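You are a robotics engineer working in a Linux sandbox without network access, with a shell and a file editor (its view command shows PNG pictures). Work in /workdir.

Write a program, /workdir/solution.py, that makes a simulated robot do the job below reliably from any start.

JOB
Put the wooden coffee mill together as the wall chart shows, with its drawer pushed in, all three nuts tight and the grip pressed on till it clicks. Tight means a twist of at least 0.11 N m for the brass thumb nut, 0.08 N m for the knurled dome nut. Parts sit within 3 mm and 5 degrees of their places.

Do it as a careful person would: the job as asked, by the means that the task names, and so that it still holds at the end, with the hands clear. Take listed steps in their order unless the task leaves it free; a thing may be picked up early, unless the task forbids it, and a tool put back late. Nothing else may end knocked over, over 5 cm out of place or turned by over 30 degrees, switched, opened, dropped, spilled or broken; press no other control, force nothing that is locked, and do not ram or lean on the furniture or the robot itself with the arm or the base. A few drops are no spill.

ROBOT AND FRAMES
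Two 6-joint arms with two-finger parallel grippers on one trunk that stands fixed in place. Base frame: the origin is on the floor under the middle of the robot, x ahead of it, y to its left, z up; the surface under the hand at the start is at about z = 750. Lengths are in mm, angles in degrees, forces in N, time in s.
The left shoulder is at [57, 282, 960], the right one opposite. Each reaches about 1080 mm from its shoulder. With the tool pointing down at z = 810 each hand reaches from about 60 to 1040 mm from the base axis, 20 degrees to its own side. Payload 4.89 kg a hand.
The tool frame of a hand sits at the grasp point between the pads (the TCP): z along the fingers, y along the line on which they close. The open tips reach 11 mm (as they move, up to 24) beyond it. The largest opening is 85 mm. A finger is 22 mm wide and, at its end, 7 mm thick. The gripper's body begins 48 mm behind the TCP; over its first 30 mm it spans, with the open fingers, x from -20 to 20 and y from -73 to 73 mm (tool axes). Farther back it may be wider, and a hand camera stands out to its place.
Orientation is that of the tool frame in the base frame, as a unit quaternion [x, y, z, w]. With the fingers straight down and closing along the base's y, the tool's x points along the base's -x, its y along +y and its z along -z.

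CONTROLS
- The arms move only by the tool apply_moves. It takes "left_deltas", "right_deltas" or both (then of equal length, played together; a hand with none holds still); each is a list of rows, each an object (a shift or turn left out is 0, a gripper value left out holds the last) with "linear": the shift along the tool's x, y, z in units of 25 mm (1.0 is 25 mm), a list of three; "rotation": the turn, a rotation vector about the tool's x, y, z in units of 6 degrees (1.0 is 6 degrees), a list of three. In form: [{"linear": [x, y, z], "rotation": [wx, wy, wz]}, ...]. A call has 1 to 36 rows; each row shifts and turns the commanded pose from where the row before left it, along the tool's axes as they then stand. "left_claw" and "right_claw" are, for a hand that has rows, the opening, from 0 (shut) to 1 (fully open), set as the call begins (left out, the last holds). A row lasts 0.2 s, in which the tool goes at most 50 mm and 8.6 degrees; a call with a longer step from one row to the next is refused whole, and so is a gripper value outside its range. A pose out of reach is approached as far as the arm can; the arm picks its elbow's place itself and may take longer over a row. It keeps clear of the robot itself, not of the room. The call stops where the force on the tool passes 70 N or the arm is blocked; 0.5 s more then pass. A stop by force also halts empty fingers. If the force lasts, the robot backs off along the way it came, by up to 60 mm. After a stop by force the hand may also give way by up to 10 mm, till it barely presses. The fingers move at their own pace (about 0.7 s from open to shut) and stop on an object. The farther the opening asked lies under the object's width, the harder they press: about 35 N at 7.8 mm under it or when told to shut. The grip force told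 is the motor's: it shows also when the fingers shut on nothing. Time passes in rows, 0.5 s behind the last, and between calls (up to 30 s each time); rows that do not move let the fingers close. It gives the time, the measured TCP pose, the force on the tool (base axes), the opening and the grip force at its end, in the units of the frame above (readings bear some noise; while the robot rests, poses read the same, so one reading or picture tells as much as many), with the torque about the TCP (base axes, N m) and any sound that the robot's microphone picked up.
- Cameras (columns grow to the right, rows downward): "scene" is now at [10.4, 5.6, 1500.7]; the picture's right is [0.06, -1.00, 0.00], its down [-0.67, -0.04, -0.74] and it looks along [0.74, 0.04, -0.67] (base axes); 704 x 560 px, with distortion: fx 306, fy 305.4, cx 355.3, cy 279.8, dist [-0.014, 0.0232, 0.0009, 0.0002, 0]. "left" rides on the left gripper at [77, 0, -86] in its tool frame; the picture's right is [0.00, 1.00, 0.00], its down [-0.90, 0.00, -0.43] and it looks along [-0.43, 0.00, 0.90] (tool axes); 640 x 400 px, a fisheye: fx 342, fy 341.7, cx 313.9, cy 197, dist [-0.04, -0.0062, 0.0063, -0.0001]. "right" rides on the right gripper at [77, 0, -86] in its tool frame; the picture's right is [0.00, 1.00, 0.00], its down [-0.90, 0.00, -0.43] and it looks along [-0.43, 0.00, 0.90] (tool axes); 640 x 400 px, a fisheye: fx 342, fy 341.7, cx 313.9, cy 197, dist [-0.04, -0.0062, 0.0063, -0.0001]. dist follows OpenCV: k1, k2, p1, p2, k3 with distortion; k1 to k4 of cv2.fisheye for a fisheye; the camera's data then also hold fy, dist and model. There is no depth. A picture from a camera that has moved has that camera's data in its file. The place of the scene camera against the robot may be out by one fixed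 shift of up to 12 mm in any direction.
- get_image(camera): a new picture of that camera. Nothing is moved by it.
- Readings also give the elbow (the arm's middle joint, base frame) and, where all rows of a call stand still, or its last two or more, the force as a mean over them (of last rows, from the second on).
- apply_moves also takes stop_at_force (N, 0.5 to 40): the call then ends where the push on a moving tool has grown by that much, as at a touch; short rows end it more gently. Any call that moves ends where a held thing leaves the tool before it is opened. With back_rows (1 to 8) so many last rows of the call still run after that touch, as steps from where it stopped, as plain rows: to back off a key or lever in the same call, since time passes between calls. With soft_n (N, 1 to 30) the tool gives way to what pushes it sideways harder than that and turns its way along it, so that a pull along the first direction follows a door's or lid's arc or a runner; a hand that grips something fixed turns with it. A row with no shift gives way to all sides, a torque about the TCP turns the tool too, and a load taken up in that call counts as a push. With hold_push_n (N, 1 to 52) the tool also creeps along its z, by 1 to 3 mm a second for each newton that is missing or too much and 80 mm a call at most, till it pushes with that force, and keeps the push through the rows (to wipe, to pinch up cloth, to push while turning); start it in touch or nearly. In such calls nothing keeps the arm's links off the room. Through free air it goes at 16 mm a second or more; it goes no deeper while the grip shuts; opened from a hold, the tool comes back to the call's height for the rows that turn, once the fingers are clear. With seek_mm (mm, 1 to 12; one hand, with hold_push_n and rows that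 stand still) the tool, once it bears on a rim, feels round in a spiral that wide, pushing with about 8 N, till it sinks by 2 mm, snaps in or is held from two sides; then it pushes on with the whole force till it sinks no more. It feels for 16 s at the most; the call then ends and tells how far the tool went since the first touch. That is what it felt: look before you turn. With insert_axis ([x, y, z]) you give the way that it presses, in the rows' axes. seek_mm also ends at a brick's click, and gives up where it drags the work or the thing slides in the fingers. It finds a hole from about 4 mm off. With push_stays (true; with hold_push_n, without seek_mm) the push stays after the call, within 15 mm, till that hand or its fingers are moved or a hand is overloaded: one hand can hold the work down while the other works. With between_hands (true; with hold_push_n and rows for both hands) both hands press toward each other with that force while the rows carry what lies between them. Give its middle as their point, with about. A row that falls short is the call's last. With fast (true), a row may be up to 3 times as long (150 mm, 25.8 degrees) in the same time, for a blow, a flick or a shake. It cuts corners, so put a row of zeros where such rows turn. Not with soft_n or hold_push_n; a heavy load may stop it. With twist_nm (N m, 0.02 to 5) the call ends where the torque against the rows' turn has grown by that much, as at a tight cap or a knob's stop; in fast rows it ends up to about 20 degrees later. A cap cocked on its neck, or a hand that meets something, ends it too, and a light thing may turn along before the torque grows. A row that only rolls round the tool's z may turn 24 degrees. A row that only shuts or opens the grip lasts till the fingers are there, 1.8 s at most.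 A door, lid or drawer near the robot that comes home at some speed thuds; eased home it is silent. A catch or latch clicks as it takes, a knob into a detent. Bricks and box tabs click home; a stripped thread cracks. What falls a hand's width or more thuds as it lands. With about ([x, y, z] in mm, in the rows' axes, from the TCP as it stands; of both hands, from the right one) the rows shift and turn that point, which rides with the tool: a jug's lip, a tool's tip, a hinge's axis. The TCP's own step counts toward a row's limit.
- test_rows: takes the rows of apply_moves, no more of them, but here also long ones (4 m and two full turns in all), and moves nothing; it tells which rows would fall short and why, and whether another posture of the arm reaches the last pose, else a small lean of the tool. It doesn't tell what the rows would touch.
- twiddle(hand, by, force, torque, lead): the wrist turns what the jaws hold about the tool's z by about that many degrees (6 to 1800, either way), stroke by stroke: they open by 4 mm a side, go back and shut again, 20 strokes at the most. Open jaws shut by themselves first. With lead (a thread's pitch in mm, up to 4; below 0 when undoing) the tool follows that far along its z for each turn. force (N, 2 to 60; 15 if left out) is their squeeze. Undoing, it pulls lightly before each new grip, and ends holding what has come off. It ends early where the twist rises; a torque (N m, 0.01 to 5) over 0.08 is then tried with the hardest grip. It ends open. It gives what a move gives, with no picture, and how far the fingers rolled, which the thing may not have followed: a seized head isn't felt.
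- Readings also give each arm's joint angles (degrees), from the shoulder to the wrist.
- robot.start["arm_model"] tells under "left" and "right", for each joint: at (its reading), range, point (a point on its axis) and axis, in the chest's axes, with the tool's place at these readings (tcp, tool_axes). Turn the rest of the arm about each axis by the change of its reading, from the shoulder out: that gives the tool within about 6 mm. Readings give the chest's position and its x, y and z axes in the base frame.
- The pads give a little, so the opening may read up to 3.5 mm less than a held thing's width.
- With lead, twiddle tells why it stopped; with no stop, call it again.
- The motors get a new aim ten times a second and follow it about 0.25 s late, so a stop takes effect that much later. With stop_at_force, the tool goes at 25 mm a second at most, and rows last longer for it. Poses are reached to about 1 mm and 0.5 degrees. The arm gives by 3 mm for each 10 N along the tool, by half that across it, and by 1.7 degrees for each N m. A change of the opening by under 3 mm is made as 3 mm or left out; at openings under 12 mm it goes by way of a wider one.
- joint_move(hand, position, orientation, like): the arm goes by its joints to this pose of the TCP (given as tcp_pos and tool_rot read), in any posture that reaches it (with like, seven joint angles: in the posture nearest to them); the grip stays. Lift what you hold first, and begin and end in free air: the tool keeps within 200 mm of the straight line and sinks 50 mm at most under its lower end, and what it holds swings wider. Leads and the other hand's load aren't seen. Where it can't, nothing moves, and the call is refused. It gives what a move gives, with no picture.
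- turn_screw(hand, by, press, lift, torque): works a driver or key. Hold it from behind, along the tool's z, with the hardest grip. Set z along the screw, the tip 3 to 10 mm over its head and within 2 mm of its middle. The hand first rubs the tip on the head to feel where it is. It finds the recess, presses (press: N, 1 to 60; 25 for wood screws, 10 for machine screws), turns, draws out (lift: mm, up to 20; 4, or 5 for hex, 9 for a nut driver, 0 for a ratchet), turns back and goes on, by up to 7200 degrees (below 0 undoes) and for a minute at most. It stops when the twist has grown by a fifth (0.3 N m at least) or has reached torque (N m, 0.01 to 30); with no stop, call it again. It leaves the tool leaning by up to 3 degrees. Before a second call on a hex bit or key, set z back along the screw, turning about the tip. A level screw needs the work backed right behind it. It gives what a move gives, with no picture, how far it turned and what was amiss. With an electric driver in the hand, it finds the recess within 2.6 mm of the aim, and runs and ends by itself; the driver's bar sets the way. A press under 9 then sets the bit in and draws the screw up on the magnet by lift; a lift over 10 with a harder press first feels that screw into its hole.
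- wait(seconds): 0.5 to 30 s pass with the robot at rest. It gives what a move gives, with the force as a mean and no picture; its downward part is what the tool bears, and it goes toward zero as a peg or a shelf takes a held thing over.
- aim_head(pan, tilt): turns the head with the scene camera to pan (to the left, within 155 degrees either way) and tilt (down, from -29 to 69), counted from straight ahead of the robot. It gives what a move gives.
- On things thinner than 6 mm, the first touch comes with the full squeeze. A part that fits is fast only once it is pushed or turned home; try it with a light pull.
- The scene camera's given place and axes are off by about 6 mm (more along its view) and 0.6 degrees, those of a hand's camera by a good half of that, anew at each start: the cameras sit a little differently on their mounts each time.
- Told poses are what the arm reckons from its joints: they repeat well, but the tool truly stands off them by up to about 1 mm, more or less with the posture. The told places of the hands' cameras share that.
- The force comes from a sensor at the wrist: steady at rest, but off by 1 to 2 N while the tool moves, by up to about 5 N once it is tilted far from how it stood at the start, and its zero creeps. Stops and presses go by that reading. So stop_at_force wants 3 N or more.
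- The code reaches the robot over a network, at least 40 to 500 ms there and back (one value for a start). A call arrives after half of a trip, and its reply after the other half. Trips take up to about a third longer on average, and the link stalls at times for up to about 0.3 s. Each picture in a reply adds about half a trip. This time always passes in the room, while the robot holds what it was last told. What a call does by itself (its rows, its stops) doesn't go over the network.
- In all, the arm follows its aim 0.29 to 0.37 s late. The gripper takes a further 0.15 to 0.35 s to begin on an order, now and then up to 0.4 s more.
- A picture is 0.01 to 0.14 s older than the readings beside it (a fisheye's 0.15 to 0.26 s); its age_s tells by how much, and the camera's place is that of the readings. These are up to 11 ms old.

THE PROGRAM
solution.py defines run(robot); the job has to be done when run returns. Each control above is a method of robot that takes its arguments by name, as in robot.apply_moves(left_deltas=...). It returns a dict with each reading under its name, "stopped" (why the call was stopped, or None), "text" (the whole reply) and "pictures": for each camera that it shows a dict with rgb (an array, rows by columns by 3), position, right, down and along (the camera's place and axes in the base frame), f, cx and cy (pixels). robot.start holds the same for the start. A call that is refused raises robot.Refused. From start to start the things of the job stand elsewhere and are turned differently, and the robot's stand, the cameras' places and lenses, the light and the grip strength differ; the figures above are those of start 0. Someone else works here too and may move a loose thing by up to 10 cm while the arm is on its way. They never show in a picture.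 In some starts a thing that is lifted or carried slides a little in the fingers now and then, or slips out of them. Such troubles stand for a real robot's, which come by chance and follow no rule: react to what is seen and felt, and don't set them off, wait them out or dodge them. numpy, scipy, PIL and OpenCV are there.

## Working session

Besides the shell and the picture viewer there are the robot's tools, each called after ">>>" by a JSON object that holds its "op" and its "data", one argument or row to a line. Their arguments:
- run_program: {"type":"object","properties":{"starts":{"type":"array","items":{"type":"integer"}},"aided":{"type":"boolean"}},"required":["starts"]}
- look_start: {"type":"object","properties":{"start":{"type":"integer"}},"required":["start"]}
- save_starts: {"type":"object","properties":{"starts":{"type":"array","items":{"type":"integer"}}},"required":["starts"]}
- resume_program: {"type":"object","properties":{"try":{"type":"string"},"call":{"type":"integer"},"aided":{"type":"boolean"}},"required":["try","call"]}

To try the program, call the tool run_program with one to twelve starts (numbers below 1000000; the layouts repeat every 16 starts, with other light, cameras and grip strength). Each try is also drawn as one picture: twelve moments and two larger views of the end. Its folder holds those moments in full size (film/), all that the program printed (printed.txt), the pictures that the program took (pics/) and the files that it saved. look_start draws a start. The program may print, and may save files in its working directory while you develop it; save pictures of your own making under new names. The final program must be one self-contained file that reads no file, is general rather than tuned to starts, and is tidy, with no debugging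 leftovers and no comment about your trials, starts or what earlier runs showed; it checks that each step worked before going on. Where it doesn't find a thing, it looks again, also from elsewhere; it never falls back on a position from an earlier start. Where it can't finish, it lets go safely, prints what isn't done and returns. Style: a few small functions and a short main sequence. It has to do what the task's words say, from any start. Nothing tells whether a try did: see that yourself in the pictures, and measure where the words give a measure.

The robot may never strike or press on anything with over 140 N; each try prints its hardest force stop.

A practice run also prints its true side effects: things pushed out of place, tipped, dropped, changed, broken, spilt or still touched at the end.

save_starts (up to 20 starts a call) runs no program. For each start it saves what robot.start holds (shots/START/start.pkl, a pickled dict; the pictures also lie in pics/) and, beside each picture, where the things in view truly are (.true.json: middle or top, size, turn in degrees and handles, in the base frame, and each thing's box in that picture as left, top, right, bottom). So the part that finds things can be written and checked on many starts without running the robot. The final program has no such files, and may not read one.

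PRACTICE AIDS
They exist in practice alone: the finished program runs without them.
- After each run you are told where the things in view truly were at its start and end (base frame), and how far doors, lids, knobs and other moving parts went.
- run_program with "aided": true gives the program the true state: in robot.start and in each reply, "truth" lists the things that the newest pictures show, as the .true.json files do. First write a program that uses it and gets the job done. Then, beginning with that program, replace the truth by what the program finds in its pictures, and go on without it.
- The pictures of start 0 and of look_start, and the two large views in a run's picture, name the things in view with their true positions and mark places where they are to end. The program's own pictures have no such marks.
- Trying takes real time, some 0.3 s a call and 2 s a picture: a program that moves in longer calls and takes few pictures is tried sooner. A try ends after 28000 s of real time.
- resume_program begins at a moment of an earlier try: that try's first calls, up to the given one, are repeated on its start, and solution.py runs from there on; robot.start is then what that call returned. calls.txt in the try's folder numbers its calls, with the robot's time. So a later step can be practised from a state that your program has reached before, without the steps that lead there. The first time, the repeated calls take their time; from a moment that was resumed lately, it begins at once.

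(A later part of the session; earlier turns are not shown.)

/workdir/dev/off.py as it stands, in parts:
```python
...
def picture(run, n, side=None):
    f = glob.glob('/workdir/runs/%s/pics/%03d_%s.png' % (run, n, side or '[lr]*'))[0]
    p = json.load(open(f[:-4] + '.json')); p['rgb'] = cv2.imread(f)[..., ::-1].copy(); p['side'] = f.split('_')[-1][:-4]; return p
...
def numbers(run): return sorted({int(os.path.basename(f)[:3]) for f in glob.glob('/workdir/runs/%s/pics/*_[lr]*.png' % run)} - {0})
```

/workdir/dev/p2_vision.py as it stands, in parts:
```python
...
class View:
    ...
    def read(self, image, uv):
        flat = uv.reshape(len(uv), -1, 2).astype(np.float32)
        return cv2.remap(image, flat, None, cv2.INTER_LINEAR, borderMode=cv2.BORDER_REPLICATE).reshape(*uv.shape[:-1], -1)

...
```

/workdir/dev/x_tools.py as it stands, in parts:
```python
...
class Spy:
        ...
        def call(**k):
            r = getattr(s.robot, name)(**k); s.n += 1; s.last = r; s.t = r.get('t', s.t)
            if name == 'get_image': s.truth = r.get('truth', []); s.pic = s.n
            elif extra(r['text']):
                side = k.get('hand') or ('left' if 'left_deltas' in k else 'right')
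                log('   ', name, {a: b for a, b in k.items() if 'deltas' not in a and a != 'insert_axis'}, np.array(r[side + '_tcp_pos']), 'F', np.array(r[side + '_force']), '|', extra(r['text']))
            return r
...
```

```bash
cd /workdir/runs; ls | tail -12; cut -c1-230 019_start35/log.txt | tail -150
```

```text
017_start24
017_start25
017_start26
017_start27
018_start28
018_start29
018_start30
018_start31
019_start32
019_start35
019_start40
019_start44
#6 t8   find_mill True [0.63, 0.63, 0.63] [790.7  68.8 750. ][ 0.   0.  -0.1] ERR [ 0.7 -1.2  1. ] (true z750.0 yaw -90.0 tilt 0)
#23 t51   find_mill True [0.53, 0.53, 0.53] [791.1  70.1 750. ][ 0.   0.  -0.1] ERR [1.1 0.1 1. ] (true z750.0 yaw -90.0 tilt 0)
#23 t51   find hopper True need 0.4 [0.58, 0.58, 0.58, 0.58] [887.7 -63.5 754. ][0. 0. 0.] ERR [ 0.9 -0.5  0. ] (true z754.0 yaw -90.0 tilt 0)
#23 t51   find grip True need 0.4 [0.77, 0.77, 0.77, 0.76] [669.5  23.1 763.7][-55.3  80.7  52.3] ERR [ 1.4  0.4 -0.3] (true z750.0 yaw 68.0 tilt 91)
#23 t51   find drawer True need 0.4 [0.49, 0.49, 0.33, 0.33] [783.7 279.8 754. ][0.  0.  0.1] ERR [-2.5 -1.1  0.2] (true z754.0 yaw -90.0 tilt 0)
#23 t51   find bridge True need 0.4 [0.53, 0.53, 0.52, 0.52] [792.7 186.6 761. ][ 0.   0.  -0.2] ERR [-1.3 -0.4  0. ] (true z761.0 yaw 0.0 tilt 0)
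#23 t51   find left thumb nut True need 0.4 [0.63, 0.61, 0.61, 0.61] [729.3 232.3 754. ][0. 0. 0.] ERR [-1.7 -0.7  0. ] (true z754.0 yaw 140.0 tilt 0)
#23 t51   find right thumb nut True need 0.4 [0.57, 0.57, 0.0] [723.1 308.  754. ][0. 0. 0.] ERR [-0.9 -1.   0. ] (true z754.0 yaw -90.0 tilt 0)
#23 t51   find spacer True need 0.4 [0.64, 0.64, 0.63, 0.63] [771.7 -99.5 754. ][0. 0. 0.] ERR [ 0.8 -0.5  0. ] (true z754.0 yaw -90.0 tilt 0)
#23 t51   find crank True need 0.4 [0.64, 0.63, 0.63, 0.54] [815.3 -39.4 754. ][ -0.   -0.  -90.3] ERR [1.2 0.2 0. ] (true z754.0 yaw -90.0 tilt 0)
#23 t51   find grinding ring True need 0.4 [0.54, 0.54, 0.54, 0.54] [ 900.1 -161.5  754. ][0. 0. 0.] ERR [ 1.2 -0.5  0.5] (true z754.0 yaw -90.0 tilt 0)
#23 t51   find setting wheel True need 0.4 [0.77, 0.76, 0.76, 0.76] [766.  -45.5 754. ][0. 0. 0.] ERR [ 1.  -0.5  0.4] (true z754.0 yaw -90.0 tilt 0)
#23 t51   find spindle True need 0.4 [0.46, 0.46, 0.25, 0.2] [ 828.4 -165.9  754. ][0. 0. 0.] ERR [ 1.5 -0.9  0.5] (true z754.0 yaw -90.0 tilt 0)
#23 t51   find dome nut True need 0.4 [0.55, 0.53, 0.35, 0.33] [ 765.  -159.3  754. ][0. 0. 0.] ERR [ 0.1 -0.3  0. ] (true z754.0 yaw -90.0 tilt 0)
#23 t51   plan grip right 6.8 [673.  32. 777.] y69 t42 tips [ 3.1  0.  25.2]
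#27 t88   find grip True need 0.25 [0.72, 0.72, 0.55, 0.54] [668.3  24.3 763.9][-53.7  79.9  52. ] ERR [0.6 1.6 0.3] (true z750.0 yaw 68.0 tilt 91)
#27 t88   plan grip right 5.7 [672.  32. 777.] y68 t43 tips [ 3.1  0.  25.2]
#35 t103   load grip True [0.78, 0.78] shift [-0.1 -0.2 -0.7] turn [ 0.  -1.5  0. ] gap 26.9 ERR [0.8 1.1 0.6] (true z764.0 yaw -155.0 tilt 89)
#36 t107     apply_moves {'stop_at_force': 4} [ 599.5 -172.6  777.4] F [-1.3  0.1  1.4] | stopped in row 7 (right hand): touch
#38 t110 STEP draw_mill_out body wall 234
#43 t118   mill True 0.59 moved [-1.7  0.1] [789.4  70.2 750. ][ 0.   0.  -0.2] ERR [-0.6  0.2  1. ] (true z750.0 yaw -90.0 tilt 0)
#52 t135   mill True 0.57 moved [0.5 1. ] [684.1  70.7 750. ][0.  0.  0.4] ERR [0.1 0.7 1. ] (true z750.0 yaw -90.0 tilt 0)
#52 t135 STEP slide_drawer_in drawer wall 267
#57 t145   mill True 0.63 moved [-1. -1.] [683.1  69.6 750. ][0. 0. 0.] ERR [-0.9 -0.4  1. ] (true z750.0 yaw -90.0 tilt 0)
#57 t145   plan drawer left 3.0 [804. 240. 798.] y0 t15 tips [ 26.8 -40.   20.7]
#61 t152   find drawer True need 0.25 [0.46, 0.45, 0.0] [785.3 279.9 754. ][ 0.   0.  -0.1] ERR [-1.  -1.1  0.2] (true z754.0 yaw -90.0 tilt 0)
#61 t152   plan drawer left 3.0 [806. 240. 798.] y-0 t15 tips [ 26.8 -40.   20.7]
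#65 t162     apply_moves {} [805.7 239.7 817.4] F [-0.2 -0.6 -1. ] | stopped in row 3 (left hand): the held thing left the tool
#65 t162 MISHAP the drawer slipped out of the fingers | last fit 0.60
#69 t167   find drawer True need 0.4 [0.51, 0.35, 0.22, 0.22] [782.3 280.6 754. ][ 0.   0.  -0.6] ERR [-2.9 -0.7  0.2] (true z754.0 yaw -91.0 tilt 0)
#72 t177   mill True 0.64 moved [ 0.3 -0.1] [683.4  69.5 750. ][0.  0.  0.5] ERR [-0.6 -0.5  1. ] (true z750.0 yaw -90.0 tilt 0)
#72 t177   plan drawer left 3.1 [802. 240. 799.] y-1 t15 tips [ 26.4 -40.   21.8]
#76 t184   find drawer True need 0.25 [0.49, 0.48, 0.0] [784.4 280.2 754. ][ 0.   0.  -0.7] ERR [-0.9 -1.2  0.2] (true z754.0 yaw -91.0 tilt 0)
#76 t184   plan drawer left 3.1 [804. 240. 799.] y-1 t15 tips [ 26.4 -40.   21.8]
#84 t201   load drawer True [0.6, 0.64] shift [-0.3  0.2  1.4] turn [0.2 0.1 0. ] gap 4.8 ERR [-0.  -0.7 -0.7] (true z761.0 yaw -89.0 tilt 0)
#92 t216   mill True 0.57 moved [-1.1 -0.4] [682.2  69.1 750. ][0. 0. 1.] ERR [-1.8 -0.9  1. ] (true z750.0 yaw -90.0 tilt 0)
#95 t226     apply_moves {'stop_at_force': 4} [581.   67.9 797.6] F [-2.2 -0.4 -0.6] | stopped in row 19 (left hand): touch
#100 t233   mill True 0.60 moved [0.8 0.2] [683.1  69.4 750. ][0.  0.  0.6] ERR [-0.9 -0.6  1. ] (true z750.0 yaw -90.0 tilt 0)
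#100 t233 STEP stack spindle wall 400
#100 t233   plan spindle right 1.2 [ 828. -166.  838.] y45 t0 tips [ 0.   0.  59.3]
#105 t244   find spindle True need 0.25 [0.44, 0.44, 0.0] [ 827.1 -164.8  754. ][0. 0. 0.] ERR [0.1 0.2 0.5] (true z754.0 yaw -90.0 tilt 0)
#105 t244   plan spindle right 1.2 [ 827. -165.  838.] y45 t0 tips [ 0.   0.  59.3]
#112 t261   load spindle True [0.71, 0.7] shift [-0.2  0.1  0.2] turn [ 0.2  0.8 -0. ] gap 11.5 ERR [ 0.3  1.2 -0.1] (true z902.0 yaw -90.0 tilt 0)
#112 t261   mill True 0.79 moved [2.  1.1] [685.   70.5 750. ][0.  0.  0.4] ERR [1.  0.5 1. ] (true z750.0 yaw -90.0 tilt 0)
#114 t264   load spindle True [0.73, 0.7] shift [-0.2 -0.1  0.3] turn [ 0.1  0.1 -0. ] gap 11.5 ERR [ 1.1  0.4 -0.5] (true z845.0 yaw -90.0 tilt 1)
#114 t264   mill True 0.69 moved [-0.7 -0.1] [684.3  70.4 750. ][0.  0.  0.1] ERR [0.3 0.4 1. ] (true z750.0 yaw -90.0 tilt 0)
#116 t270     apply_moves {'stop_at_force': 5} [683.9  69.9 887. ] F [-0.5 -0.4  0.9] | stopped in row 10 (right hand): touch
#116 t270   lower True [684.  70. 887.] y45 t1 off [ 0.3  0.3 -0.4] F [-0.5 -0.4  0.9]
#119 t275   mill True 0.75 moved [ 0.4 -0.2] [684.7  70.2 750. ][0.  0.  0.3] ERR [0.7 0.2 1. ] (true z750.0 yaw -90.0 tilt 0)
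#119 t275   seated spindle 0.67 [-0.5  0.3  0.9][ 0.3 -0.2  0. ] ERR [0.8 0.2 0.5] (true z804.0 yaw -89.0 tilt 0)
#119 t275 STEP stack grinding ring wall 470
#119 t275   plan grinding ring right 9.0 [ 895. -167.  787.] y45 t25 tips [ 0.6  0.6 14.7]
#122 t283   find grinding ring True need 0.25 [0.49, 0.49, 0.49, 0.0] [ 899.5 -160.2  754. ][0. 0. 0.] ERR [0.6 0.8 0.5] (true z754.0 yaw -90.0 tilt 0)
#122 t283   plan grinding ring right 9.0 [ 894. -166.  787.] y45 t25 tips [ 0.6  0.6 14.7]
#129 t298   load grinding ring True [0.7, 0.71] shift [ 0.2 -0.2  0.4] turn [ 0.   0.8 -0. ] gap 52.1 ERR [ 0.3  1.6 -0.4] (true z936.0 yaw -60.0 tilt 0)
#129 t298   mill True 0.68 moved [0.1 0.2] [684.8  70.4 750. ][ 0.   0.  -0.1] ERR [0.8 0.4 1. ] (true z750.0 yaw -90.0 tilt 0)
#131 t307     apply_moves {'stop_at_force': 5} [682.9  63.3 859.1] F [-1.6 -0.5  0.2] | stopped in row 27 (right hand): touch
#131 t307   lower True [683.  63. 858.] y75 t26 off [0.1 0.5 1.5] F [-1.6 -0.5  0.2]
#134 t312   mill True 0.67 moved [-0.6 -0.7] [684.2  69.7 750. ][ 0.   0.  -0.1] ERR [ 0.2 -0.3  1. ] (true z750.0 yaw -90.0 tilt 0)
#134 t312   seated grinding ring 0.78 [ 0.3  0.  -0.9][-0.2  0.3  0. ] ERR [-0.7 -0.3  0.5] (true z824.0 yaw -60.0 tilt 0)
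#134 t312 STEP stack hopper wall 536
#134 t312   plan hopper right 3.4 [885. -65. 796.] y30 t15 tips [ 0.7  0.4 29.2]
#137 t318   find hopper True need 0.25 [0.54, 0.54, 0.0] [887.2 -62.8 754. ][0. 0. 0.] ERR [0.4 0.2 0. ] (true z754.0 yaw -90.0 tilt 0)
#137 t318   plan hopper right 3.3 [885. -64. 796.] y30 t15 tips [ 0.7  0.4 29.2]
#144 t332   load hopper True [0.6, 0.64] shift [ 0.6 -0.1  1.4] turn [-0.  -0.2  0. ] gap 79.9 ERR [ 0.8  0.8 -0.1] (true z933.0 yaw -73.0 tilt 0)
#144 t332   mill True 0.76 moved [0.6 0.8] [684.8  70.5 750. ][0.  0.  0.7] ERR [0.8 0.5 1. ] (true z750.0 yaw -90.0 tilt 0)
#146 t342     apply_moves {'stop_at_force': 5} [682.5  68.7 879.5] F [-0.4 -0.5  1. ] | stopped in row 24 (right hand): touch
#146 t342   lower True [683.  69. 880.] y45 t15 off [-1.  -0.5 -0.3] F [-0.4 -0.5  1. ]
#149 t346   mill True 0.81 moved [-0.2 -0.3] [684.6  70.2 750. ][0.  0.  0.6] ERR [0.6 0.2 1. ] (true z750.0 yaw -90.0 tilt 0)
#149 t346   seated hopper 0.70 [-1.1 -1.2  0.3][-2.4  1.2 -0. ] ERR [ 1.7  0.2 -0. ] (true z836.0 yaw -72.0 tilt 0)
#149 t346 STEP stack bridge wall 603
#149 t346   plan bridge left 6.1 [793. 187. 787.] y-0 t0 tips [ 0. -0.  2.]
#153 t355   find bridge True need 0.25 [0.57, 0.57, 0.51, 0.5] [798.1 186.9 754. ][ 0.   0.  -0.4] ERR [ 4.1 -0.1 -7. ] (true z761.0 yaw 0.0 tilt 0)
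#153 t355   plan bridge left 6.0 [798. 187. 780.] y-0 t0 tips [0. 0. 2.]
#160 t370   load bridge False [0.49, 0.73] shift [ 4.2 -0.  -5. ] turn [ 0.  -0.7 -0.2] gap 22.1 ERR [-1.   0.4 -1.7] (true z941.0 yaw -89.0 tilt 0)
#160 t370   mill True 0.70 moved [-1.4  0.9] [683.2  71.2 750. ][0.  0.  0.2] ERR [-0.8  1.2  1. ] (true z750.0 yaw -90.0 tilt 0)
#162 t372   load bridge True [0.73, 0.7] shift [-0.3 -0.   0.2] turn [ 0.   0.1 -0. ] gap 22.1 ERR [ 0.2 -1.  -1.5] (true z939.0 yaw -89.0 tilt 1)
#162 t372   mill True 0.73 moved [ 0.7 -0.2] [683.9  71.  750. ][0.  0.  0.7] ERR [-0.1  1.   1. ] (true z750.0 yaw -90.0 tilt 0)
#164 t378     apply_moves {'stop_at_force': 5} [683.9  65.7 909.2] F [ 0.2 -1.4 -2.4] | stopped in row 12 (left hand): touch
#165 t387     apply_moves {'hold_push_n': 12, 'seek_mm': 3} [685.4  63.8 892.8] F [-5.5 -0.9 -1.7] | the left tool went since the first touch: [0.9, -1.8, -0.3] / stopped in row 1 (left hand): it sank and bears again, or is held f
#166 t389   lower True [684.  66. 895.] y-89 t-0 off [ 1.5 -2.4 -2.2] F [-6.9 -0.8  0.4]
#169 t393   mill True 0.69 moved [ 0.3 -0.4] [684.3  70.5 750. ][0.  0.  0.5] ERR [0.3 0.5 1. ] (true z750.0 yaw -89.0 tilt 0)
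#169 t393   seated bridge 0.77 [0.8 0.6 0.2][-0.2  0.8  0.3] ERR [-0.7  1.5 -0. ] (true z874.0 yaw -89.0 tilt 0)
#169 t393 STEP screw_thumb_nut_on left thumb nut wall 712
#169 t393   plan left thumb nut left 2.6 [729. 232. 783.] y0 t0 tips [0.  0.  5.1]
#172 t400   find left thumb nut True need 0.25 [0.7, 0.7, 0.47, 0.0] [730.4 232.5 754. ][0. 0. 0.] ERR [-0.6 -0.5  0. ] (true z754.0 yaw 140.0 tilt 0)
#172 t400   plan left thumb nut left 2.3 [730. 233. 783.] y0 t0 tips [0.  0.  5.1]
#179 t414   load left thumb nut True [0.7, 0.74] shift [ 0.2 -0.1  0.3] turn [0.  1.5 0. ] gap 20.9 ERR [-1.1  0.4 -0.1] (true z934.0 yaw 96.0 tilt 1)
#179 t414   mill True 0.60 moved [-0.8  0.2] [683.5  70.7 750. ][0.  0.  0.8] ERR [-0.5  0.7  1. ] (true z750.0 yaw -89.0 tilt 0)
#181 t417   load left thumb nut True [0.7, 0.7] shift [0.1 0.1 0.1] turn [-0.   0.9  0. ] gap 20.9 ERR [-0.6 -0.3 -0.4] (true z900.0 yaw 96.0 tilt 1)
#181 t417   mill True 0.61 moved [ 0.5 -0.9] [683.9  69.8 750. ][0.  0.  0.9] ERR [-0.1 -0.2  1. ] (true z750.0 yaw -89.0 tilt 0)
#183 t421     apply_moves {'stop_at_force': 5} [682.6 120.  916.7] F [ 0.1 -0.2  0.6] | stopped in row 4 (left hand): touch
#183 t421   lower True [682. 120. 911.] y-44 t2 off [ 0.6 -0.1  5.5] F [ 0.1 -0.2  0.6]
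#188 t428   mill True 0.63 moved [-0.4  0.1] [683.5  69.9 750. ][0.  0.  1.2] ERR [-0.5 -0.1  1. ] (true z750.0 yaw -89.0 tilt 0)
#191 t498     twiddle {'hand': 'left', 'by': 1800, 'lead': 1.0, 'torque': 0.15} [684.  118.5 914.1] F [ 0.4 -0.4 -0.4] | fingers rolled: 1070.0 / strokes: 7
#192 t500     apply_moves {} [684.2 117.7 914. ] F [ 0.5  0.  -0.4] | left hand out of reach, approached as far as the arm can: row 2 (row 2: joint 6 at its end (1 is at the shoulder); short by 1.0 mm and 18.0 degrees)
#193 t501     apply_moves {} [684.2 117.8 914. ] F [ 0.4  0.1 -0.4] | left hand out of reach, approached as far as the arm can: row 1 (row 1: joint 6 at its end (1 is at the shoulder); short by 1.0 mm and 7.0 degrees)
#194 t563     twiddle {'hand': 'left', 'by': 1800, 'lead': 1.0, 'torque': 0.15} [684.  119.1 911.2] F [ 0.1 -0.4 -0.3] | fingers rolled: 880.0 / strokes: 6
#197 t608     twiddle {'hand': 'left', 'by': 1800, 'lead': 1.0, 'torque': 0.15} [683.8 118.8 912.9] F [ 0.4 -0.5 -0.5] | fingers rolled: 319.0 / strokes: 5 / stopped: the twist at the wrist rose to the torque asked for
#198 t610     apply_moves {} [683.7 117.7 913. ] F [-0.2 -0.3 -0.3] | left hand out of reach, approached as far as the arm can: row 2 (row 2: joint 6 at its end (1 is at the shoulder); short by 1.0 mm and 7.0 degrees)
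#200 t612   mill True 0.68 moved [ 2.  -0.2] [685.5  69.7 750. ][0.  0.  0.4] ERR [ 1.5 -0.3  1. ] (true z750.0 yaw -89.0 tilt 0)
#200 t612   seated left thumb nut 0.83 [ 0.1 -0.3  0. ][ 0.4 -1.4  0. ] ERR [ 1.1 -0.3 -0. ] (true z882.0 yaw -45.0 tilt 0)
#200 t612 STEP screw_thumb_nut_on right thumb nut wall 1163
#200 t612   plan right thumb nut left 7.9 [723. 308. 788.] y-90 t0 tips [-0.  -0.   9.9]
#202 t617     apply_moves {'left_claw': 0.3482352941176471} [683.4 117.9 958.7] F [-0.1 -0.1 -0.9] | left hand out of reach, approached as far as the arm can: row 1 (row 1: joint 6 at its end (1 is at the shoulder); short by 6.0 m
#202 t617 MISHAP the left hand did not get to its place | last fit 0.83
#205 t622     apply_moves {'left_claw': 1.0} [683.5 117.  959.3] F [ 0.1  0.1 -0.8] | left hand out of reach, approached as far as the arm can: row 1 (row 1: joint 6 at its end (1 is at the shoulder); short by 9.0 mm and 7.0 degre
#205 t622 MISHAP the left hand did not get to its place | last fit 0.83
#206 t623     apply_moves {'left_claw': 1.0} [683.5 117.  959.3] F [-0.1 -0.1 -0.7] | left hand out of reach, approached as far as the arm can: row 1 (row 1: joint 6 at its end (1 is at the shoulder); short by 9.0 mm and 7.0 degre
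#206 t623 MISHAP the left hand did not get to its place | last fit 0.83
#207 t624     apply_moves {'left_claw': 1.0} [682.5 117.1 959.3] F [ 0.3 -0.2 -0.4] | left hand out of reach, approached as far as the arm can: row 1 (row 1: joint 6 at its end (1 is at the shoulder); short by 9.0 mm and 7.0 degre
#207 t624 MISHAP the left hand did not get to its place | last fit 0.83
#208 t625     apply_moves {'left_claw': 1.0} [682.5 117.  959.2] F [ 0.  -0.2 -0.7] | left hand out of reach, approached as far as the arm can: row 1 (row 1: joint 6 at its end (1 is at the shoulder); short by 9.0 mm and 7.0 degre
#208 t625 MISHAP the left hand did not get to its place | last fit 0.83
#209 t627     apply_moves {'left_claw': 1.0} [682.2 115.8 959.2] F [ 0.1 -0.1 -0.4] | left hand out of reach, approached as far as the arm can: row 1 (row 1: joint 6 at its end (1 is at the shoulder); short by 9.0 mm and 7.0 degre
#209 t627 MISHAP the left hand did not get to its place | last fit 0.83
#209 t627 MISHAP giving up on the right thumb nut | last fit 0.83
#210 t628     apply_moves {'left_claw': 1.0} [681.5 115.7 959.2] F [ 0.2 -0.2 -0.1] | left hand out of reach, approached as far as the arm can: row 1 (row 1: joint 6 at its end (1 is at the shoulder); short by 7.0 mm and 7.0 degre
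#210 t628 MISHAP the left hand did not get to its place | last fit 0.83
#210 t628 END wall 1184
```

```bash
cd /workdir/runs; cut -c1-230 019_start32/log.txt | tail -70
```

```text
#75 t163   find drawer True need 0.25 [0.37, 0.37, 0.36, 0.0] [583.  384.7 750. ][  0.    0.  -50.2] ERR [-0.1 -0.5  0.2] (true z750.0 yaw -140.0 tilt 0)
#75 t163   plan drawer left 2.9 [565. 344. 795.] y-50 t15 tips [ 26.4 -40.   21.8]
#83 t178   load drawer True [0.64, 0.63] shift [0.1 0.4 1. ] turn [ 0.1 -0.   0.1] gap 4.8 ERR [ 0.1 -0.6 -1.7] (true z762.0 yaw -91.0 tilt 0)
#85 t182     apply_moves {'stop_at_force': 4} [560.6  84.7 807.7] F [ 0.2  0.4 -1.5] | stopped in row 8 (left hand): touch
#86 t183 MISHAP the drawer caught on the mill | last fit 0.63
#90 t189   load drawer True [0.61, 0.6] shift [-0.  -0.   0.2] turn [ 0.1  0.4 -0. ] gap 4.8 ERR [-0.  -0.3 -1.7] (true z766.0 yaw -140.0 tilt 0)
#91 t192     apply_moves {'stop_at_force': 4} [564.7 342.9 794.6] F [0.1 0.8 0.7] | stopped in row 7 (left hand): touch
#96 t198   find drawer False need 0.4 [0.4, 0.26, 0.23, 0.21] [581.3 384.8 750. ][  0.    0.  -49.6] ERR [-1.5 -0.2  0.2] (true z750.0 yaw -140.0 tilt 0)
#98 t204   find drawer True need 0.4 [0.4, 0.4, 0.4, 0.25] [581.3 384.8 750. ][  0.    0.  -49.6] ERR [-1.5 -0.1  0.2] (true z750.0 yaw -140.0 tilt 0)
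#101 t219   mill True 0.68 moved [1.5 0. ] [686.  122.3 750. ][ 0.   0.  -2.1] ERR [-1.   0.3  1. ] (true z750.0 yaw -92.0 tilt 0)
#101 t219   plan drawer left 3.1 [564. 344. 796.] y-50 t15 tips [ 26.1 -40.   23. ]
#105 t225   find drawer True need 0.25 [0.38, 0.38, 0.38, 0.0] [582.  384.4 750. ][  0.    0.  -49.8] ERR [-0.8 -0.7  0.2] (true z750.0 yaw -140.0 tilt 0)
#105 t225   plan drawer left 3.0 [564. 343. 796.] y-50 t15 tips [ 26.1 -40.   23. ]
#113 t240   load drawer True [0.65, 0.67] shift [-0.2  0.   1.1] turn [ 0.  -0.2 -0. ] gap 4.8 ERR [-0.8 -0.1 -0.5] (true z761.0 yaw -92.0 tilt 1)
#121 t253   mill True 0.67 moved [-1.1  0. ] [684.9 122.4 750. ][ 0.  0. -2.] ERR [-2.1  0.4  1. ] (true z750.0 yaw -92.0 tilt 0)
#124 t261     apply_moves {'stop_at_force': 4} [584.  126.  796.9] F [-1.   0.8  0. ] | stopped in row 19 (left hand): touch
#129 t267   mill True 0.63 moved [ 0.4 -0.2] [685.3 122.2 750. ][ 0.  0. -2.] ERR [-2.7  0.2  1. ] (true z750.0 yaw -92.0 tilt 0)
#129 t267 STEP stack spindle wall 481
#129 t267   plan spindle right 1.2 [ 831. -115.  838.] y45 t0 tips [ 0.   0.  59.3]
#134 t277   find spindle True need 0.25 [0.44, 0.43, 0.0] [ 829.1 -113.7  754. ][0. 0. 0.] ERR [2.1 1.3 0.5] (true z754.0 yaw -90.0 tilt 0)
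#134 t277   plan spindle right 1.2 [ 829. -114.  838.] y45 t0 tips [ 0.   0.  59.3]
#141 t291   load spindle True [0.7, 0.69] shift [0.1 0.2 0.5] turn [ 0.1  1.2 -0. ] gap 11.7 ERR [ 1.2  1.5 -0.6] (true z902.0 yaw -92.0 tilt 0)
#141 t291   mill True 0.82 moved [3.7 1.8] [688.9 124.  750. ][ 0.   0.  -1.5] ERR [0.9 2.  1. ] (true z750.0 yaw -92.0 tilt 0)
#143 t293   load spindle True [0.74, 0.71] shift [-0.3 -0.   0.3] turn [-0.   0.2  0. ] gap 11.7 ERR [ 1.7  2.4 -0.4] (true z845.0 yaw -92.0 tilt 1)
#143 t293   mill True 0.71 moved [ 0.2 -0.5] [689.1 123.5 750. ][ 0.   0.  -1.7] ERR [1.1 1.5 1. ] (true z750.0 yaw -92.0 tilt 0)
#145 t298     apply_moves {'stop_at_force': 5} [689.  123.7 887.2] F [-0.3  0.3 -0.2] | stopped in row 10 (right hand): touch
#145 t298   lower True [689. 123. 888.] y44 t2 off [ 0.   0.3 -0.5] F [-0.3  0.3 -0.2]
#148 t303   mill True 0.80 moved [0.4 0.7] [689.5 124.2 750. ][ 0.   0.  -1.5] ERR [1.5 2.2 1. ] (true z750.0 yaw -92.0 tilt 0)
#148 t303   seated spindle 0.64 [-0.3  0.3 -0.3][ 0.5 -0.1 -0. ] ERR [1.6 2.2 0.5] (true z804.0 yaw -92.0 tilt 0)
#148 t303 STEP stack grinding ring wall 543
#148 t303   plan grinding ring right 9.0 [ 897. -116.  787.] y45 t25 tips [ 0.6  0.6 14.7]
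#151 t308   find grinding ring True need 0.25 [0.51, 0.51, 0.51, 0.0] [ 900.8 -109.8  754. ][0. 0. 0.] ERR [2.  1.2 0.5] (true z754.0 yaw -90.0 tilt 0)
#151 t308   plan grinding ring right 9.0 [ 895. -115.  787.] y45 t25 tips [ 0.6  0.6 14.7]
#156 t317     apply_moves {} [ 895.3 -114.9  944.6] F [-0.4  0.1 -1. ] | stopped in row 5 (right hand): the held thing left the tool
#156 t317 MISHAP the grinding ring slipped out of the fingers | last fit 0.60
#160 t322   find grinding ring True need 0.4 [0.56, 0.28, 0.0] [ 892.1 -107.5  754. ][0. 0. 0.] ERR [2.2 0.5 0.5] (true z754.0 yaw -90.0 tilt 0)
#160 t322   plan grinding ring right 9.1 [ 887. -113.  787.] y45 t25 tips [ 0.6  0.6 14.7]
#163 t331   find grinding ring True need 0.25 [0.52, 0.52, 0.0] [ 891.4 -106.9  754. ][0. 0. 0.] ERR [1.6 1.1 0.5] (true z754.0 yaw -90.0 tilt 0)
#163 t331   plan grinding ring right 8.8 [ 888. -114.  787.] y60 t25 tips [ 0.4  0.7 14.7]
#170 t343   load grinding ring True [0.68, 0.68] shift [-0.1 -0.4  0.1] turn [-0.   0.6  0. ] gap 54.0 ERR [1.3 2.1 0.9] (true z935.0 yaw -77.0 tilt 0)
#170 t343   mill True 0.67 moved [-1.2  1.1] [688.4 125.3 750. ][ 0.   0.  -1.6] ERR [0.4 3.3 1. ] (true z750.0 yaw -92.0 tilt 0)
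#172 t351     apply_moves {'stop_at_force': 5} [686.7 117.4 866.2] F [-0.5  1.6 -2.6] | stopped in row 26 (right hand): touch
#173 t360     apply_moves {'hold_push_n': 12, 'seek_mm': 3} [686.2 114.9 860.9] F [-1.3  1.3  0.1] | the right tool went since the first touch: [-0.8, -2.2, -4.1] / stopped in row 1 (right hand): it sank and bears again, or is hel
#174 t361     apply_moves {'stop_at_force': 5} [686.2 114.9 860.9] F [-0.8  1.1  0.5] | stopped in row 3 (right hand): touch
#175 t366     apply_moves {'hold_push_n': 12, 'seek_mm': 3} [686.1 114.8 860.8] F [ 0.4  1.4 -0.8] | the right tool went since the first touch: [-0.1, -0.1, -0.1] / stopped in row 1 (right hand): it sank and bears again, or is hel
#176 t367     apply_moves {'stop_at_force': 5} [686.  114.8 860.7] F [-0.7  0.7  0.2] | stopped in row 3 (right hand): touch
#176 t367   lower True [686. 117. 856.] y73 t26 off [-0.  -2.5  4.8] F [-0.7  0.7  0.2]
#179 t371   mill True 0.64 moved [ 0.2 -0.1] [688.6 125.2 750. ][ 0.   0.  -1.4] ERR [0.6 3.2 1. ] (true z750.0 yaw -92.0 tilt 0)
#179 t371 MISHAP the grinding ring is not on its seat | last fit 0.72
#183 t378   find grinding ring False need 0.4 [0.16, 0.09, 0.08, 0.03] [751.5  27.7 781.8][-61.3  80.5  55.6] ERR [ 67.3 -83.2 -60.3] (true z822.0 yaw -77.0 tilt 13)
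#185 t383   find grinding ring False need 0.4 [0.21, 0.18, 0.17, 0.17] [820.2  22.8 782.2][-66.8  79.7  58.2] ERR [135.1 -87.9 -60.3] (true z822.0 yaw -77.0 tilt 13)
#199 t407   find grinding ring False need 0.25 [0.47, 0.3, 0.3, 0.29] [823.  387.9 776.8][-91.9  49.6  93.9] ERR [130.2 275.7 -64.1] (true z822.0 yaw -77.0 tilt 13)
#199 t407 MISHAP the grinding ring is nowhere to be seen | last fit 0.49
#203 t444   find grinding ring False need 0.4 [0.16, 0.09, 0.09, 0.03] [754.8  28.2 777.3][-59.6  76.6  58.1] ERR [ 70.4 -82.6 -64.1] (true z822.0 yaw -77.0 tilt 13)
#205 t448   find grinding ring False need 0.4 [0.21, 0.18, 0.16, 0.14] [821.   22.6 782.5][-67.2  80.4  57.6] ERR [135.9 -88.2 -60.1] (true z822.0 yaw -77.0 tilt 13)
#220 t472   find grinding ring True need 0.25 [0.34, 0.32, 0.31, 0.29] [1019.5  104.5  777.2][-88.5  53.9  89.1] ERR [327.7  -7.2 -63.8] (true z822.0 yaw -77.0 tilt 13)
#220 t472   plan grinding ring right inf
#220 t472   plan grinding ring right inf
#220 t472   plan grinding ring right inf
#220 t472 MISHAP there is no way to take the grinding ring | last fit 0.46
#222 t504   find grinding ring False need 0.4 [0.5, 0.45, 0.38, 0.27] [1071.9  168.5  776.8][-88.8  54.1  88.9] ERR [380.   56.9 -64.3] (true z822.0 yaw -77.0 tilt 13)
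#225 t511   find grinding ring False need 0.4 [0.4, 0.32, 0.31, 0.29] [1072.2  168.   777.1][-86.9  56.1  86.7] ERR [380.9  56.6 -64. ] (true z822.0 yaw -77.0 tilt 13)
#242 t541   find grinding ring False need 0.25 [0.3, 0.28, 0.27, 0.27] [736.2  53.8 776.8][ 68.6  68.9 -69.5] ERR [ 49.2 -77.7 -64.2] (true z822.0 yaw -77.0 tilt 13)
#242 t541 MISHAP the grinding ring is nowhere to be seen | last fit 0.52
#244 t573   find grinding ring False need 0.4 [0.5, 0.46, 0.37, 0.23] [1069.1  167.3  776.9][-89.   54.2  88.8] ERR [377.3  55.7 -64.2] (true z822.0 yaw -77.0 tilt 13)
#247 t580   find grinding ring False need 0.4 [0.37, 0.35, 0.33, 0.3] [1070.   167.1  777.1][-88.9  54.9  88. ] ERR [378.3  55.4 -64.1] (true z822.0 yaw -77.0 tilt 13)
#263 t610   find grinding ring False need 0.25 [0.34, 0.26, 0.25, 0.25] [739.7  54.4 776.7][ 68.4  68.6 -69.8] ERR [ 52.7 -77.1 -64.2] (true z822.0 yaw -77.0 tilt 13)
#263 t610 MISHAP the grinding ring is nowhere to be seen | last fit 0.56
#263 t610 MISHAP giving up on the grinding ring | last fit 0.56
#265 t644 END wall 1293
```

```bash
cd /workdir/runs; cut -c1-200 019_start40/log.txt | grep -n -i -E "wheel|MISHAP|STEP" | head -40; echo; cut -c1-200 019_start44/log.txt | grep -E "MISHAP|STEP|twiddle|lower|seated|seek" | head -50; head -c 1500 /workdir/dev/x_exp.py; ls 019_start44 | head -80 | tr '\n' ' '
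```

```text
12:#22 t40   find setting wheel True need 0.4 [0.47, 0.46, 0.46, 0.46] [920.1  91.7 750. ][0. 0. 0.] ERR [105.1 186.7  -3.6] (true z754.0 yaw -90.0 tilt 0)
21:#39 t96   plan setting wheel left inf
22:#39 t96   plan setting wheel left inf
23:#39 t96 MISHAP there is no way to take the setting wheel | last fit 0.77
24:#43 t101   find setting wheel False need 0.4 [0.37, 0.34, 0.26, 0.26] [797.1  71.2 764.8][ 128.1    1.2 -125.3] ERR [-22.2 166.1   6.6] (true z754.0 yaw -90.0 tilt 0)
25:#45 t105   find setting wheel False need 0.4 [0.5, 0.47, 0.27, 0.27] [810.   98.5 764.4][-67.3  66.8  71.3] ERR [ -5.1 197.9   6.6] (true z754.0 yaw -90.0 tilt 0)
26:#57 t121   find setting wheel False need 0.25 [0.53, 0.53, 0.53, 0.52] [812.9 -95.4 754. ][0. 0. 0.] ERR [-2.1 -0.4  0.4] (true z754.0 yaw -90.0 tilt 0)
27:#57 t121 MISHAP the setting wheel is nowhere to be seen | last fit 0.66
28:#61 t157   find setting wheel False need 0.4 [0.26, 0.26, 0.26, 0.25] [788.8  70.6 764.6][ 1.7 88.6 -1.8] ERR [-21.8 165.4   6.6] (true z754.0 yaw -90.0 tilt 0)
29:#63 t161   find setting wheel False need 0.4 [0.27, 0.25, 0.23, 0.21] [836.3  98.  764.4][-67.8  66.8  71.3] ERR [ 21.2 197.4   6.6] (true z754.0 yaw -90.0 tilt 0)
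30:#75 t178   find setting wheel False need 0.25 [0.52, 0.51, 0.51, 0.51] [812.6 -95.7 754. ][0. 0. 0.] ERR [-2.3 -0.7  0.4] (true z754.0 yaw -90.0 tilt 0)
31:#75 t178 MISHAP the setting wheel is nowhere to be seen | last fit 0.67
32:#78 t214   find setting wheel False need 0.4 [0.32, 0.29, 0.25, 0.25] [797.   71.5 764.7][-125.9    3.8  125.2] ERR [-22.4 166.8   6.7] (true z754.0 yaw -90.0 tilt 0)
33:#80 t217   find setting wheel False need 0.4 [0.5, 0.49, 0.33, 0.27] [903.5  97.4 764.6][-70.2  67.   71.9] ERR [ 88.3 196.7   6.7] (true z754.0 yaw -90.0 tilt 0)
34:#93 t235   find setting wheel False need 0.25 [0.53, 0.53, 0.53, 0.53] [812.8 -95.6 754. ][0. 0. 0.] ERR [-2.1 -0.6  0.4] (true z754.0 yaw -90.0 tilt 0)
35:#93 t235 MISHAP the setting wheel is nowhere to be seen | last fit 0.65
36:#96 t271   find setting wheel False need 0.4 [0.29, 0.27, 0.26, 0.26] [797.2  70.4 764.8][ 127.7    1.2 -125.8] ERR [-22.1 165.4   6.6] (true z754.0 yaw -90.0 tilt 0)
37:#98 t274   find setting wheel False need 0.4 [0.45, 0.44, 0.28, 0.28] [810.2 106.6 764.9][ 70.7  72.2 -67.1] ERR [ -4.7 197.3   6.6] (true z754.0 yaw -90.0 tilt 0)
38:#112 t295   find setting wheel False need 0.25 [0.51, 0.51, 0.51, 0.51] [812.6 -95.8 754. ][0. 0. 0.] ERR [-2.3 -0.8  0.4] (true z754.0 yaw -90.0 tilt 0)
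39:#112 t295 MISHAP the setting wheel is nowhere to be seen | last fit 0.66
40:#115 t331   find setting wheel False need 0.4 [0.25, 0.25, 0.25, 0.24] [788.4  69.8 764.5][-0.7 87.6  0.7] ERR [-22.2 164.9   6.7] (true z754.0 yaw -90.0 tilt 0)
41:#117 t334   find setting wheel False need 0.4 [0.51, 0.48, 0.28, 0.28] [810.8  98.8 764.4][-66.9  66.7  71.2] ERR [ -4.2 198.1   6.6] (true z754.0 yaw -90.0 tilt 0)
42:#130 t353   find setting wheel False need 0.25 [0.54, 0.54, 0.54, 0.54] [812.6 -95.6 754. ][0. 0. 0.] ERR [-2.4 -0.6  0.4] (true z754.0 yaw -90.0 tilt 0)
43:#130 t353 MISHAP the setting wheel is nowhere to be seen | last fit 0.65
44:#130 t353 MISHAP giving up on the setting wheel | last fit 0.65

#36 t92 STEP draw_mill_out body wall 206
#51 t114 STEP slide_drawer_in drawer wall 230
#85 t170 STEP stack spindle wall 308
#101 t201   lower True [736.  70. 887.] y43 t1 off [ 0.2  0.3 -0.5] F [-0.5 -0.3  1. ]
#104 t205   seated spindle 0.62 [ 1.2 -0.3  2.1][ 0.1 -1.  -0. ] ERR [0.7 0.4 0.5] (true z804.0 yaw -92.0 tilt 0)
#104 t205 STEP stack grinding ring wall 364
#116 t232   lower True [734.  62. 857.] y73 t26 off [0.3 0.5 2.8] F [-1.2 -0.6  0.3]
#119 t236   seated grinding ring 0.76 [-0.2  0.5 -0.6][ 0.7  1.8 -0. ] ERR [0.7 1.1 0.5] (true z824.0 yaw -61.0 tilt 0)
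#119 t236 STEP stack hopper wall 422
#131 t261   lower True [734.  67. 876.] y58 t24 off [-0.1 -0.1  0.1] F [-1.5 -0.6  3.9]
#134 t266   seated hopper 0.80 [-0.4 -0.3  1.2][ 0.2 -0.3 -0. ] ERR [ 1.1  1.1 -0. ] (true z836.0 yaw -61.0 tilt 0)
#134 t266 STEP stack bridge wall 473
#147 t291   lower True [736.  68. 900.] y-92 t1 off [ 0.1  0.1 -0.1] F [0.2 0.1 1.2]
#150 t295   seated bridge 0.79 [ 0.1 -0.2 -1.1][ 0.4 -0.8  0.5] ERR [-0.2 -1.4 -0. ] (true z874.0 yaw -92.0 tilt 0)
#150 t295 STEP screw_thumb_nut_on left thumb nut wall 527
#164 t318   lower True [742. 112. 911.] y-47 t3 off [-0.2  1.   6.2] F [0.6 0.3 1.1]
#172 t395     twiddle {'hand': 'left', 'by': 1800, 'lead': 1.0, 'torque': 0.15} [738.  117.4 915.5] F [0.  0.4 0.2] | fingers rolled: 1070.0 / strokes: 7
#175 t460     twiddle {'hand': 'left', 'by': 1800, 'lead': 1.0, 'torque': 0.15} [738.4 117.7 913.4] F [ 0.2  0.3 -0.2] | fingers rolled: 880.0 / strokes: 6
#178 t495     twiddle {'hand': 'left', 'by': 1800, 'lead': 1.0, 'torque': 0.15} [738.6 117.1 913. ] F [ 0.4 -0.1 -0.5] | fingers rolled: 277.0 / strokes: 4 / stopped: the twist at the wrist rose to th
#181 t498   seated left thumb nut 0.77 [ 0.3  0.5 -0.3][ 0.3  0.6 -0. ] ERR [-0.6 -1.6 -0. ] (true z882.0 yaw 149.0 tilt 0)
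#181 t498 STEP screw_thumb_nut_on right thumb nut wall 957
#200 t530   lower True [734.  20. 917.] y-47 t1 off [ 0.2 -0.3  6. ] F [0.2 0.4 0.7]
#208 t604     twiddle {'hand': 'left', 'by': 1800, 'lead': 1.0, 'torque': 0.15} [734.5  19.4 913.4] F [ 0.1  0.3 -0.5] | fingers rolled: 1070.0 / strokes: 7
#211 t670     twiddle {'hand': 'left', 'by': 1800, 'lead': 1.0, 'torque': 0.15} [734.   19.1 913. ] F [ 0.8  0.7 -0.7] | fingers rolled: 880.0 / strokes: 6
#214 t696     twiddle {'hand': 'left', 'by': 1800, 'lead': 1.0, 'torque': 0.15} [734.4  18.9 912.6] F [ 0.8  1.  -0.5] | fingers rolled: 153.0 / strokes: 3 / stopped: the twist at the wrist rose to th
#217 t700   seated right thumb nut 0.80 [0.4 0.3 1.1][ 1.4 -0.3  0. ] ERR [ 0.3 -0.7 -0. ] (true z882.0 yaw 1.0 tilt 0)
#217 t700 STEP stack spacer wall 1354
#219 t704 MISHAP the left hand did not get to its place | last fit 0.80
#220 t705 MISHAP the left hand did not get to its place | last fit 0.80
#221 t706 MISHAP the left hand did not get to its place | last fit 0.80
#222 t707 MISHAP the left hand did not get to its place | last fit 0.80
#223 t708 MISHAP the left hand did not get to its place | last fit 0.80
#224 t709 MISHAP the left hand did not get to its place | last fit 0.80
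#224 t709 MISHAP giving up on the spacer | last fit 0.80
#225 t710 MISHAP the left hand did not get to its place | last fit 0.80

def xtake(h, shape, T, width, depth, ori, name, give=(4, 4, 0, 0, 0, 0), at=(0, 0), high=930, extra_gap=14):
    gap = min(85, width + extra_gap)
    grasp = lambda T: shift(*carry(T, [*at, depth])) @ ori @ shift(z=-fingertip(width))
    top = shape.hull[:, 2].max() - depth
    hover = shift(z=top + 25) @ grasp(T)
    up = lambda T: shift(z=max(0, high - T[2, 3])) @ T
    h.move(up(h.aim), up(hover), hover, gap=gap)
    v = h.look(); T, _ = best_shift(shape, T, [v], grid(span(10, 1), span(10, 1), [0]), 2); T, sc = fit(shape, T, [v], give); print(name, P(T), round(sc, 2)); truth(h.robot, name)
    overlay(v, [(shape, T)], name + '_a')
    h.move(shift(z=top + 6) @ grasp(T)); h.move(grasp(T), pace=5, stop_at_force=6); say('down', h)
    h.fingers(0); say('shut', h)
    held = inv(h.pose) @ T
    h.move(shift(z=20) @ h.aim, pace=10); h.move(shift(z=25) @ h.aim)
    return xheld(h, shape, held, name + '_b', name)

def xheld(h, shape, held, tag, name, v=None):
    v = v or h.look()
    T, sc = fit(shape, h.pose @ held, [v], [1, 1, 1, .5, 1.5, .5], axes=h.pose); print('   in hand', P(inv(h.pose @ held) @ T), round(sc, 2), 'at', T[:3, 3]); truth(h.robot, name)
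    overlay(v, [(shape, T)], tag)
    return inv(h.pose) @ T

def xput(h, shape, held, mill, seat, entry, name, others=(), high=950, yaw=None, seek=True, push=12):
    """seat: pose in the mill frame; entry: height above the seat at which the part is still free."""
    if yaw is not None:
        seat = seat @ turn(z=yaw - hecalls.txt film film.png log.txt o025_find_grip.jpg o042_mill.jpg o051_mill.jpg o057_mill.jpg o061_find_drawer.jpg o077_mill.jpg o085_mill.jpg o090_find_spindle.jpg o097_mill.jpg o099_mill.jpg o104_mill.jpg o107_find_grinding_ring.jpg o114_mill.jpg o119_mill.jpg o122_find_hopper.jpg o129_mill.jpg o134_mill.jpg o138_find_bridge.jpg o145_mill.jpg o150_mill.jpg o153_find_left_thumb_nut.jpg o160_mill.jpg o162_mill.jpg o169_mill.jpg o181_mill.jpg o185_find_right_thumb_nut.jpg o189_find_right_thumb_nut.jpg o196_mill.jpg o198_mill.jpg o205_mill.jpg o217_mill.jpg pics printed.txt s036.pkl s051.pkl s085.pkl s104.pkl s119.pkl s134.pkl s150.pkl s181.pkl s217.pkl solution.py 
```

View /workdir/runs/019_start35/pics/084_left.png

```text
The path /workdir/runs/019_start35/pics/084_left.png does not exist. Please provide a valid path.
```

```bash
cd /workdir/runs; ls 019_start35/pics | tr '\n' ' '; echo; sed -n '1,3p;80,90p' 019_start35/calls.txt | cut -c1-160; wc -l 019_start35/calls.txt
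```

```text
000_left.json 000_left.png 000_right.json 000_right.png 000_scene.json 000_scene.png 001_left.json 001_left.png 002_right.json 002_right.png 007_right.json 007_right.png 012_left.json 012_left.png 017_left.json 017_left.png 024_right.json 024_right.png 029_right.json 029_right.png 035_right.json 035_right.png 045_right.json 045_right.png 055_left.json 055_left.png 066_left.json 066_left.png 073_left.json 073_left.png 078_left.json 078_left.png 087_left.json 087_left.png 091_left.json 091_left.png 095_left.json 095_left.png 105_left.json 105_left.png 114_left.json 114_left.png 124_left.json 124_left.png 130_right.json 130_right.png 138_right.json 138_right.png 140_right.json 140_right.png 146_right.json 146_right.png 149_right.json 149_right.png 157_right.json 157_right.png 163_right.json 163_right.png 166_right.json 166_right.png 174_right.json 174_right.png 180_right.json 180_right.png 184_left.json 184_left.png 192_left.json 192_left.png 194_left.json 194_left.png 202_left.json 202_left.png 205_left.json 205_left.png 213_left.json 213_left.png 215_left.json 215_left.png 222_left.json 222_left.png 238_left.json 238_left.png 
1 1.0 s get_image
2 1.8 s get_image
3 4.3 s apply_moves
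80 194.0 s apply_moves
81 195.9 s apply_moves
82 199.1 s apply_moves
83 201.0 s apply_moves
84 201.4 s get_image
85 203.5 s apply_moves
86 208.3 s apply_moves
87 210.0 s apply_moves
88 211.8 s apply_moves
89 213.3 s apply_moves
90 214.8 s apply_moves
210 019_start35/calls.txt
```

```bash
cd /workdir/dev; cat >> off.py <<'EOF'
def pic(run, call):
    """The picture number of a get_image call."""
    calls = [int(l.split()[0]) for l in open('/workdir/runs/%s/calls.txt' % run) if 'get_image' in l]
    return numbers(run)[calls.index(call)]
EOF
cd /tmp; python3 - <<'EOF'
exec(open('/workdir/dev/off.py').read())
for run, c in (('019_start35', 84), ('019_start32', 83)):
    print(run, pic(run, c))
ims = [picture(r, pic(r, c))['rgb'][..., ::-1] for r, c in (('019_start35', 84), ('019_start32', 83))]
cv2.imwrite('/tmp/a.png', np.hstack(ims))
EOF
```

```text
019_start35 105
019_start32 102
```

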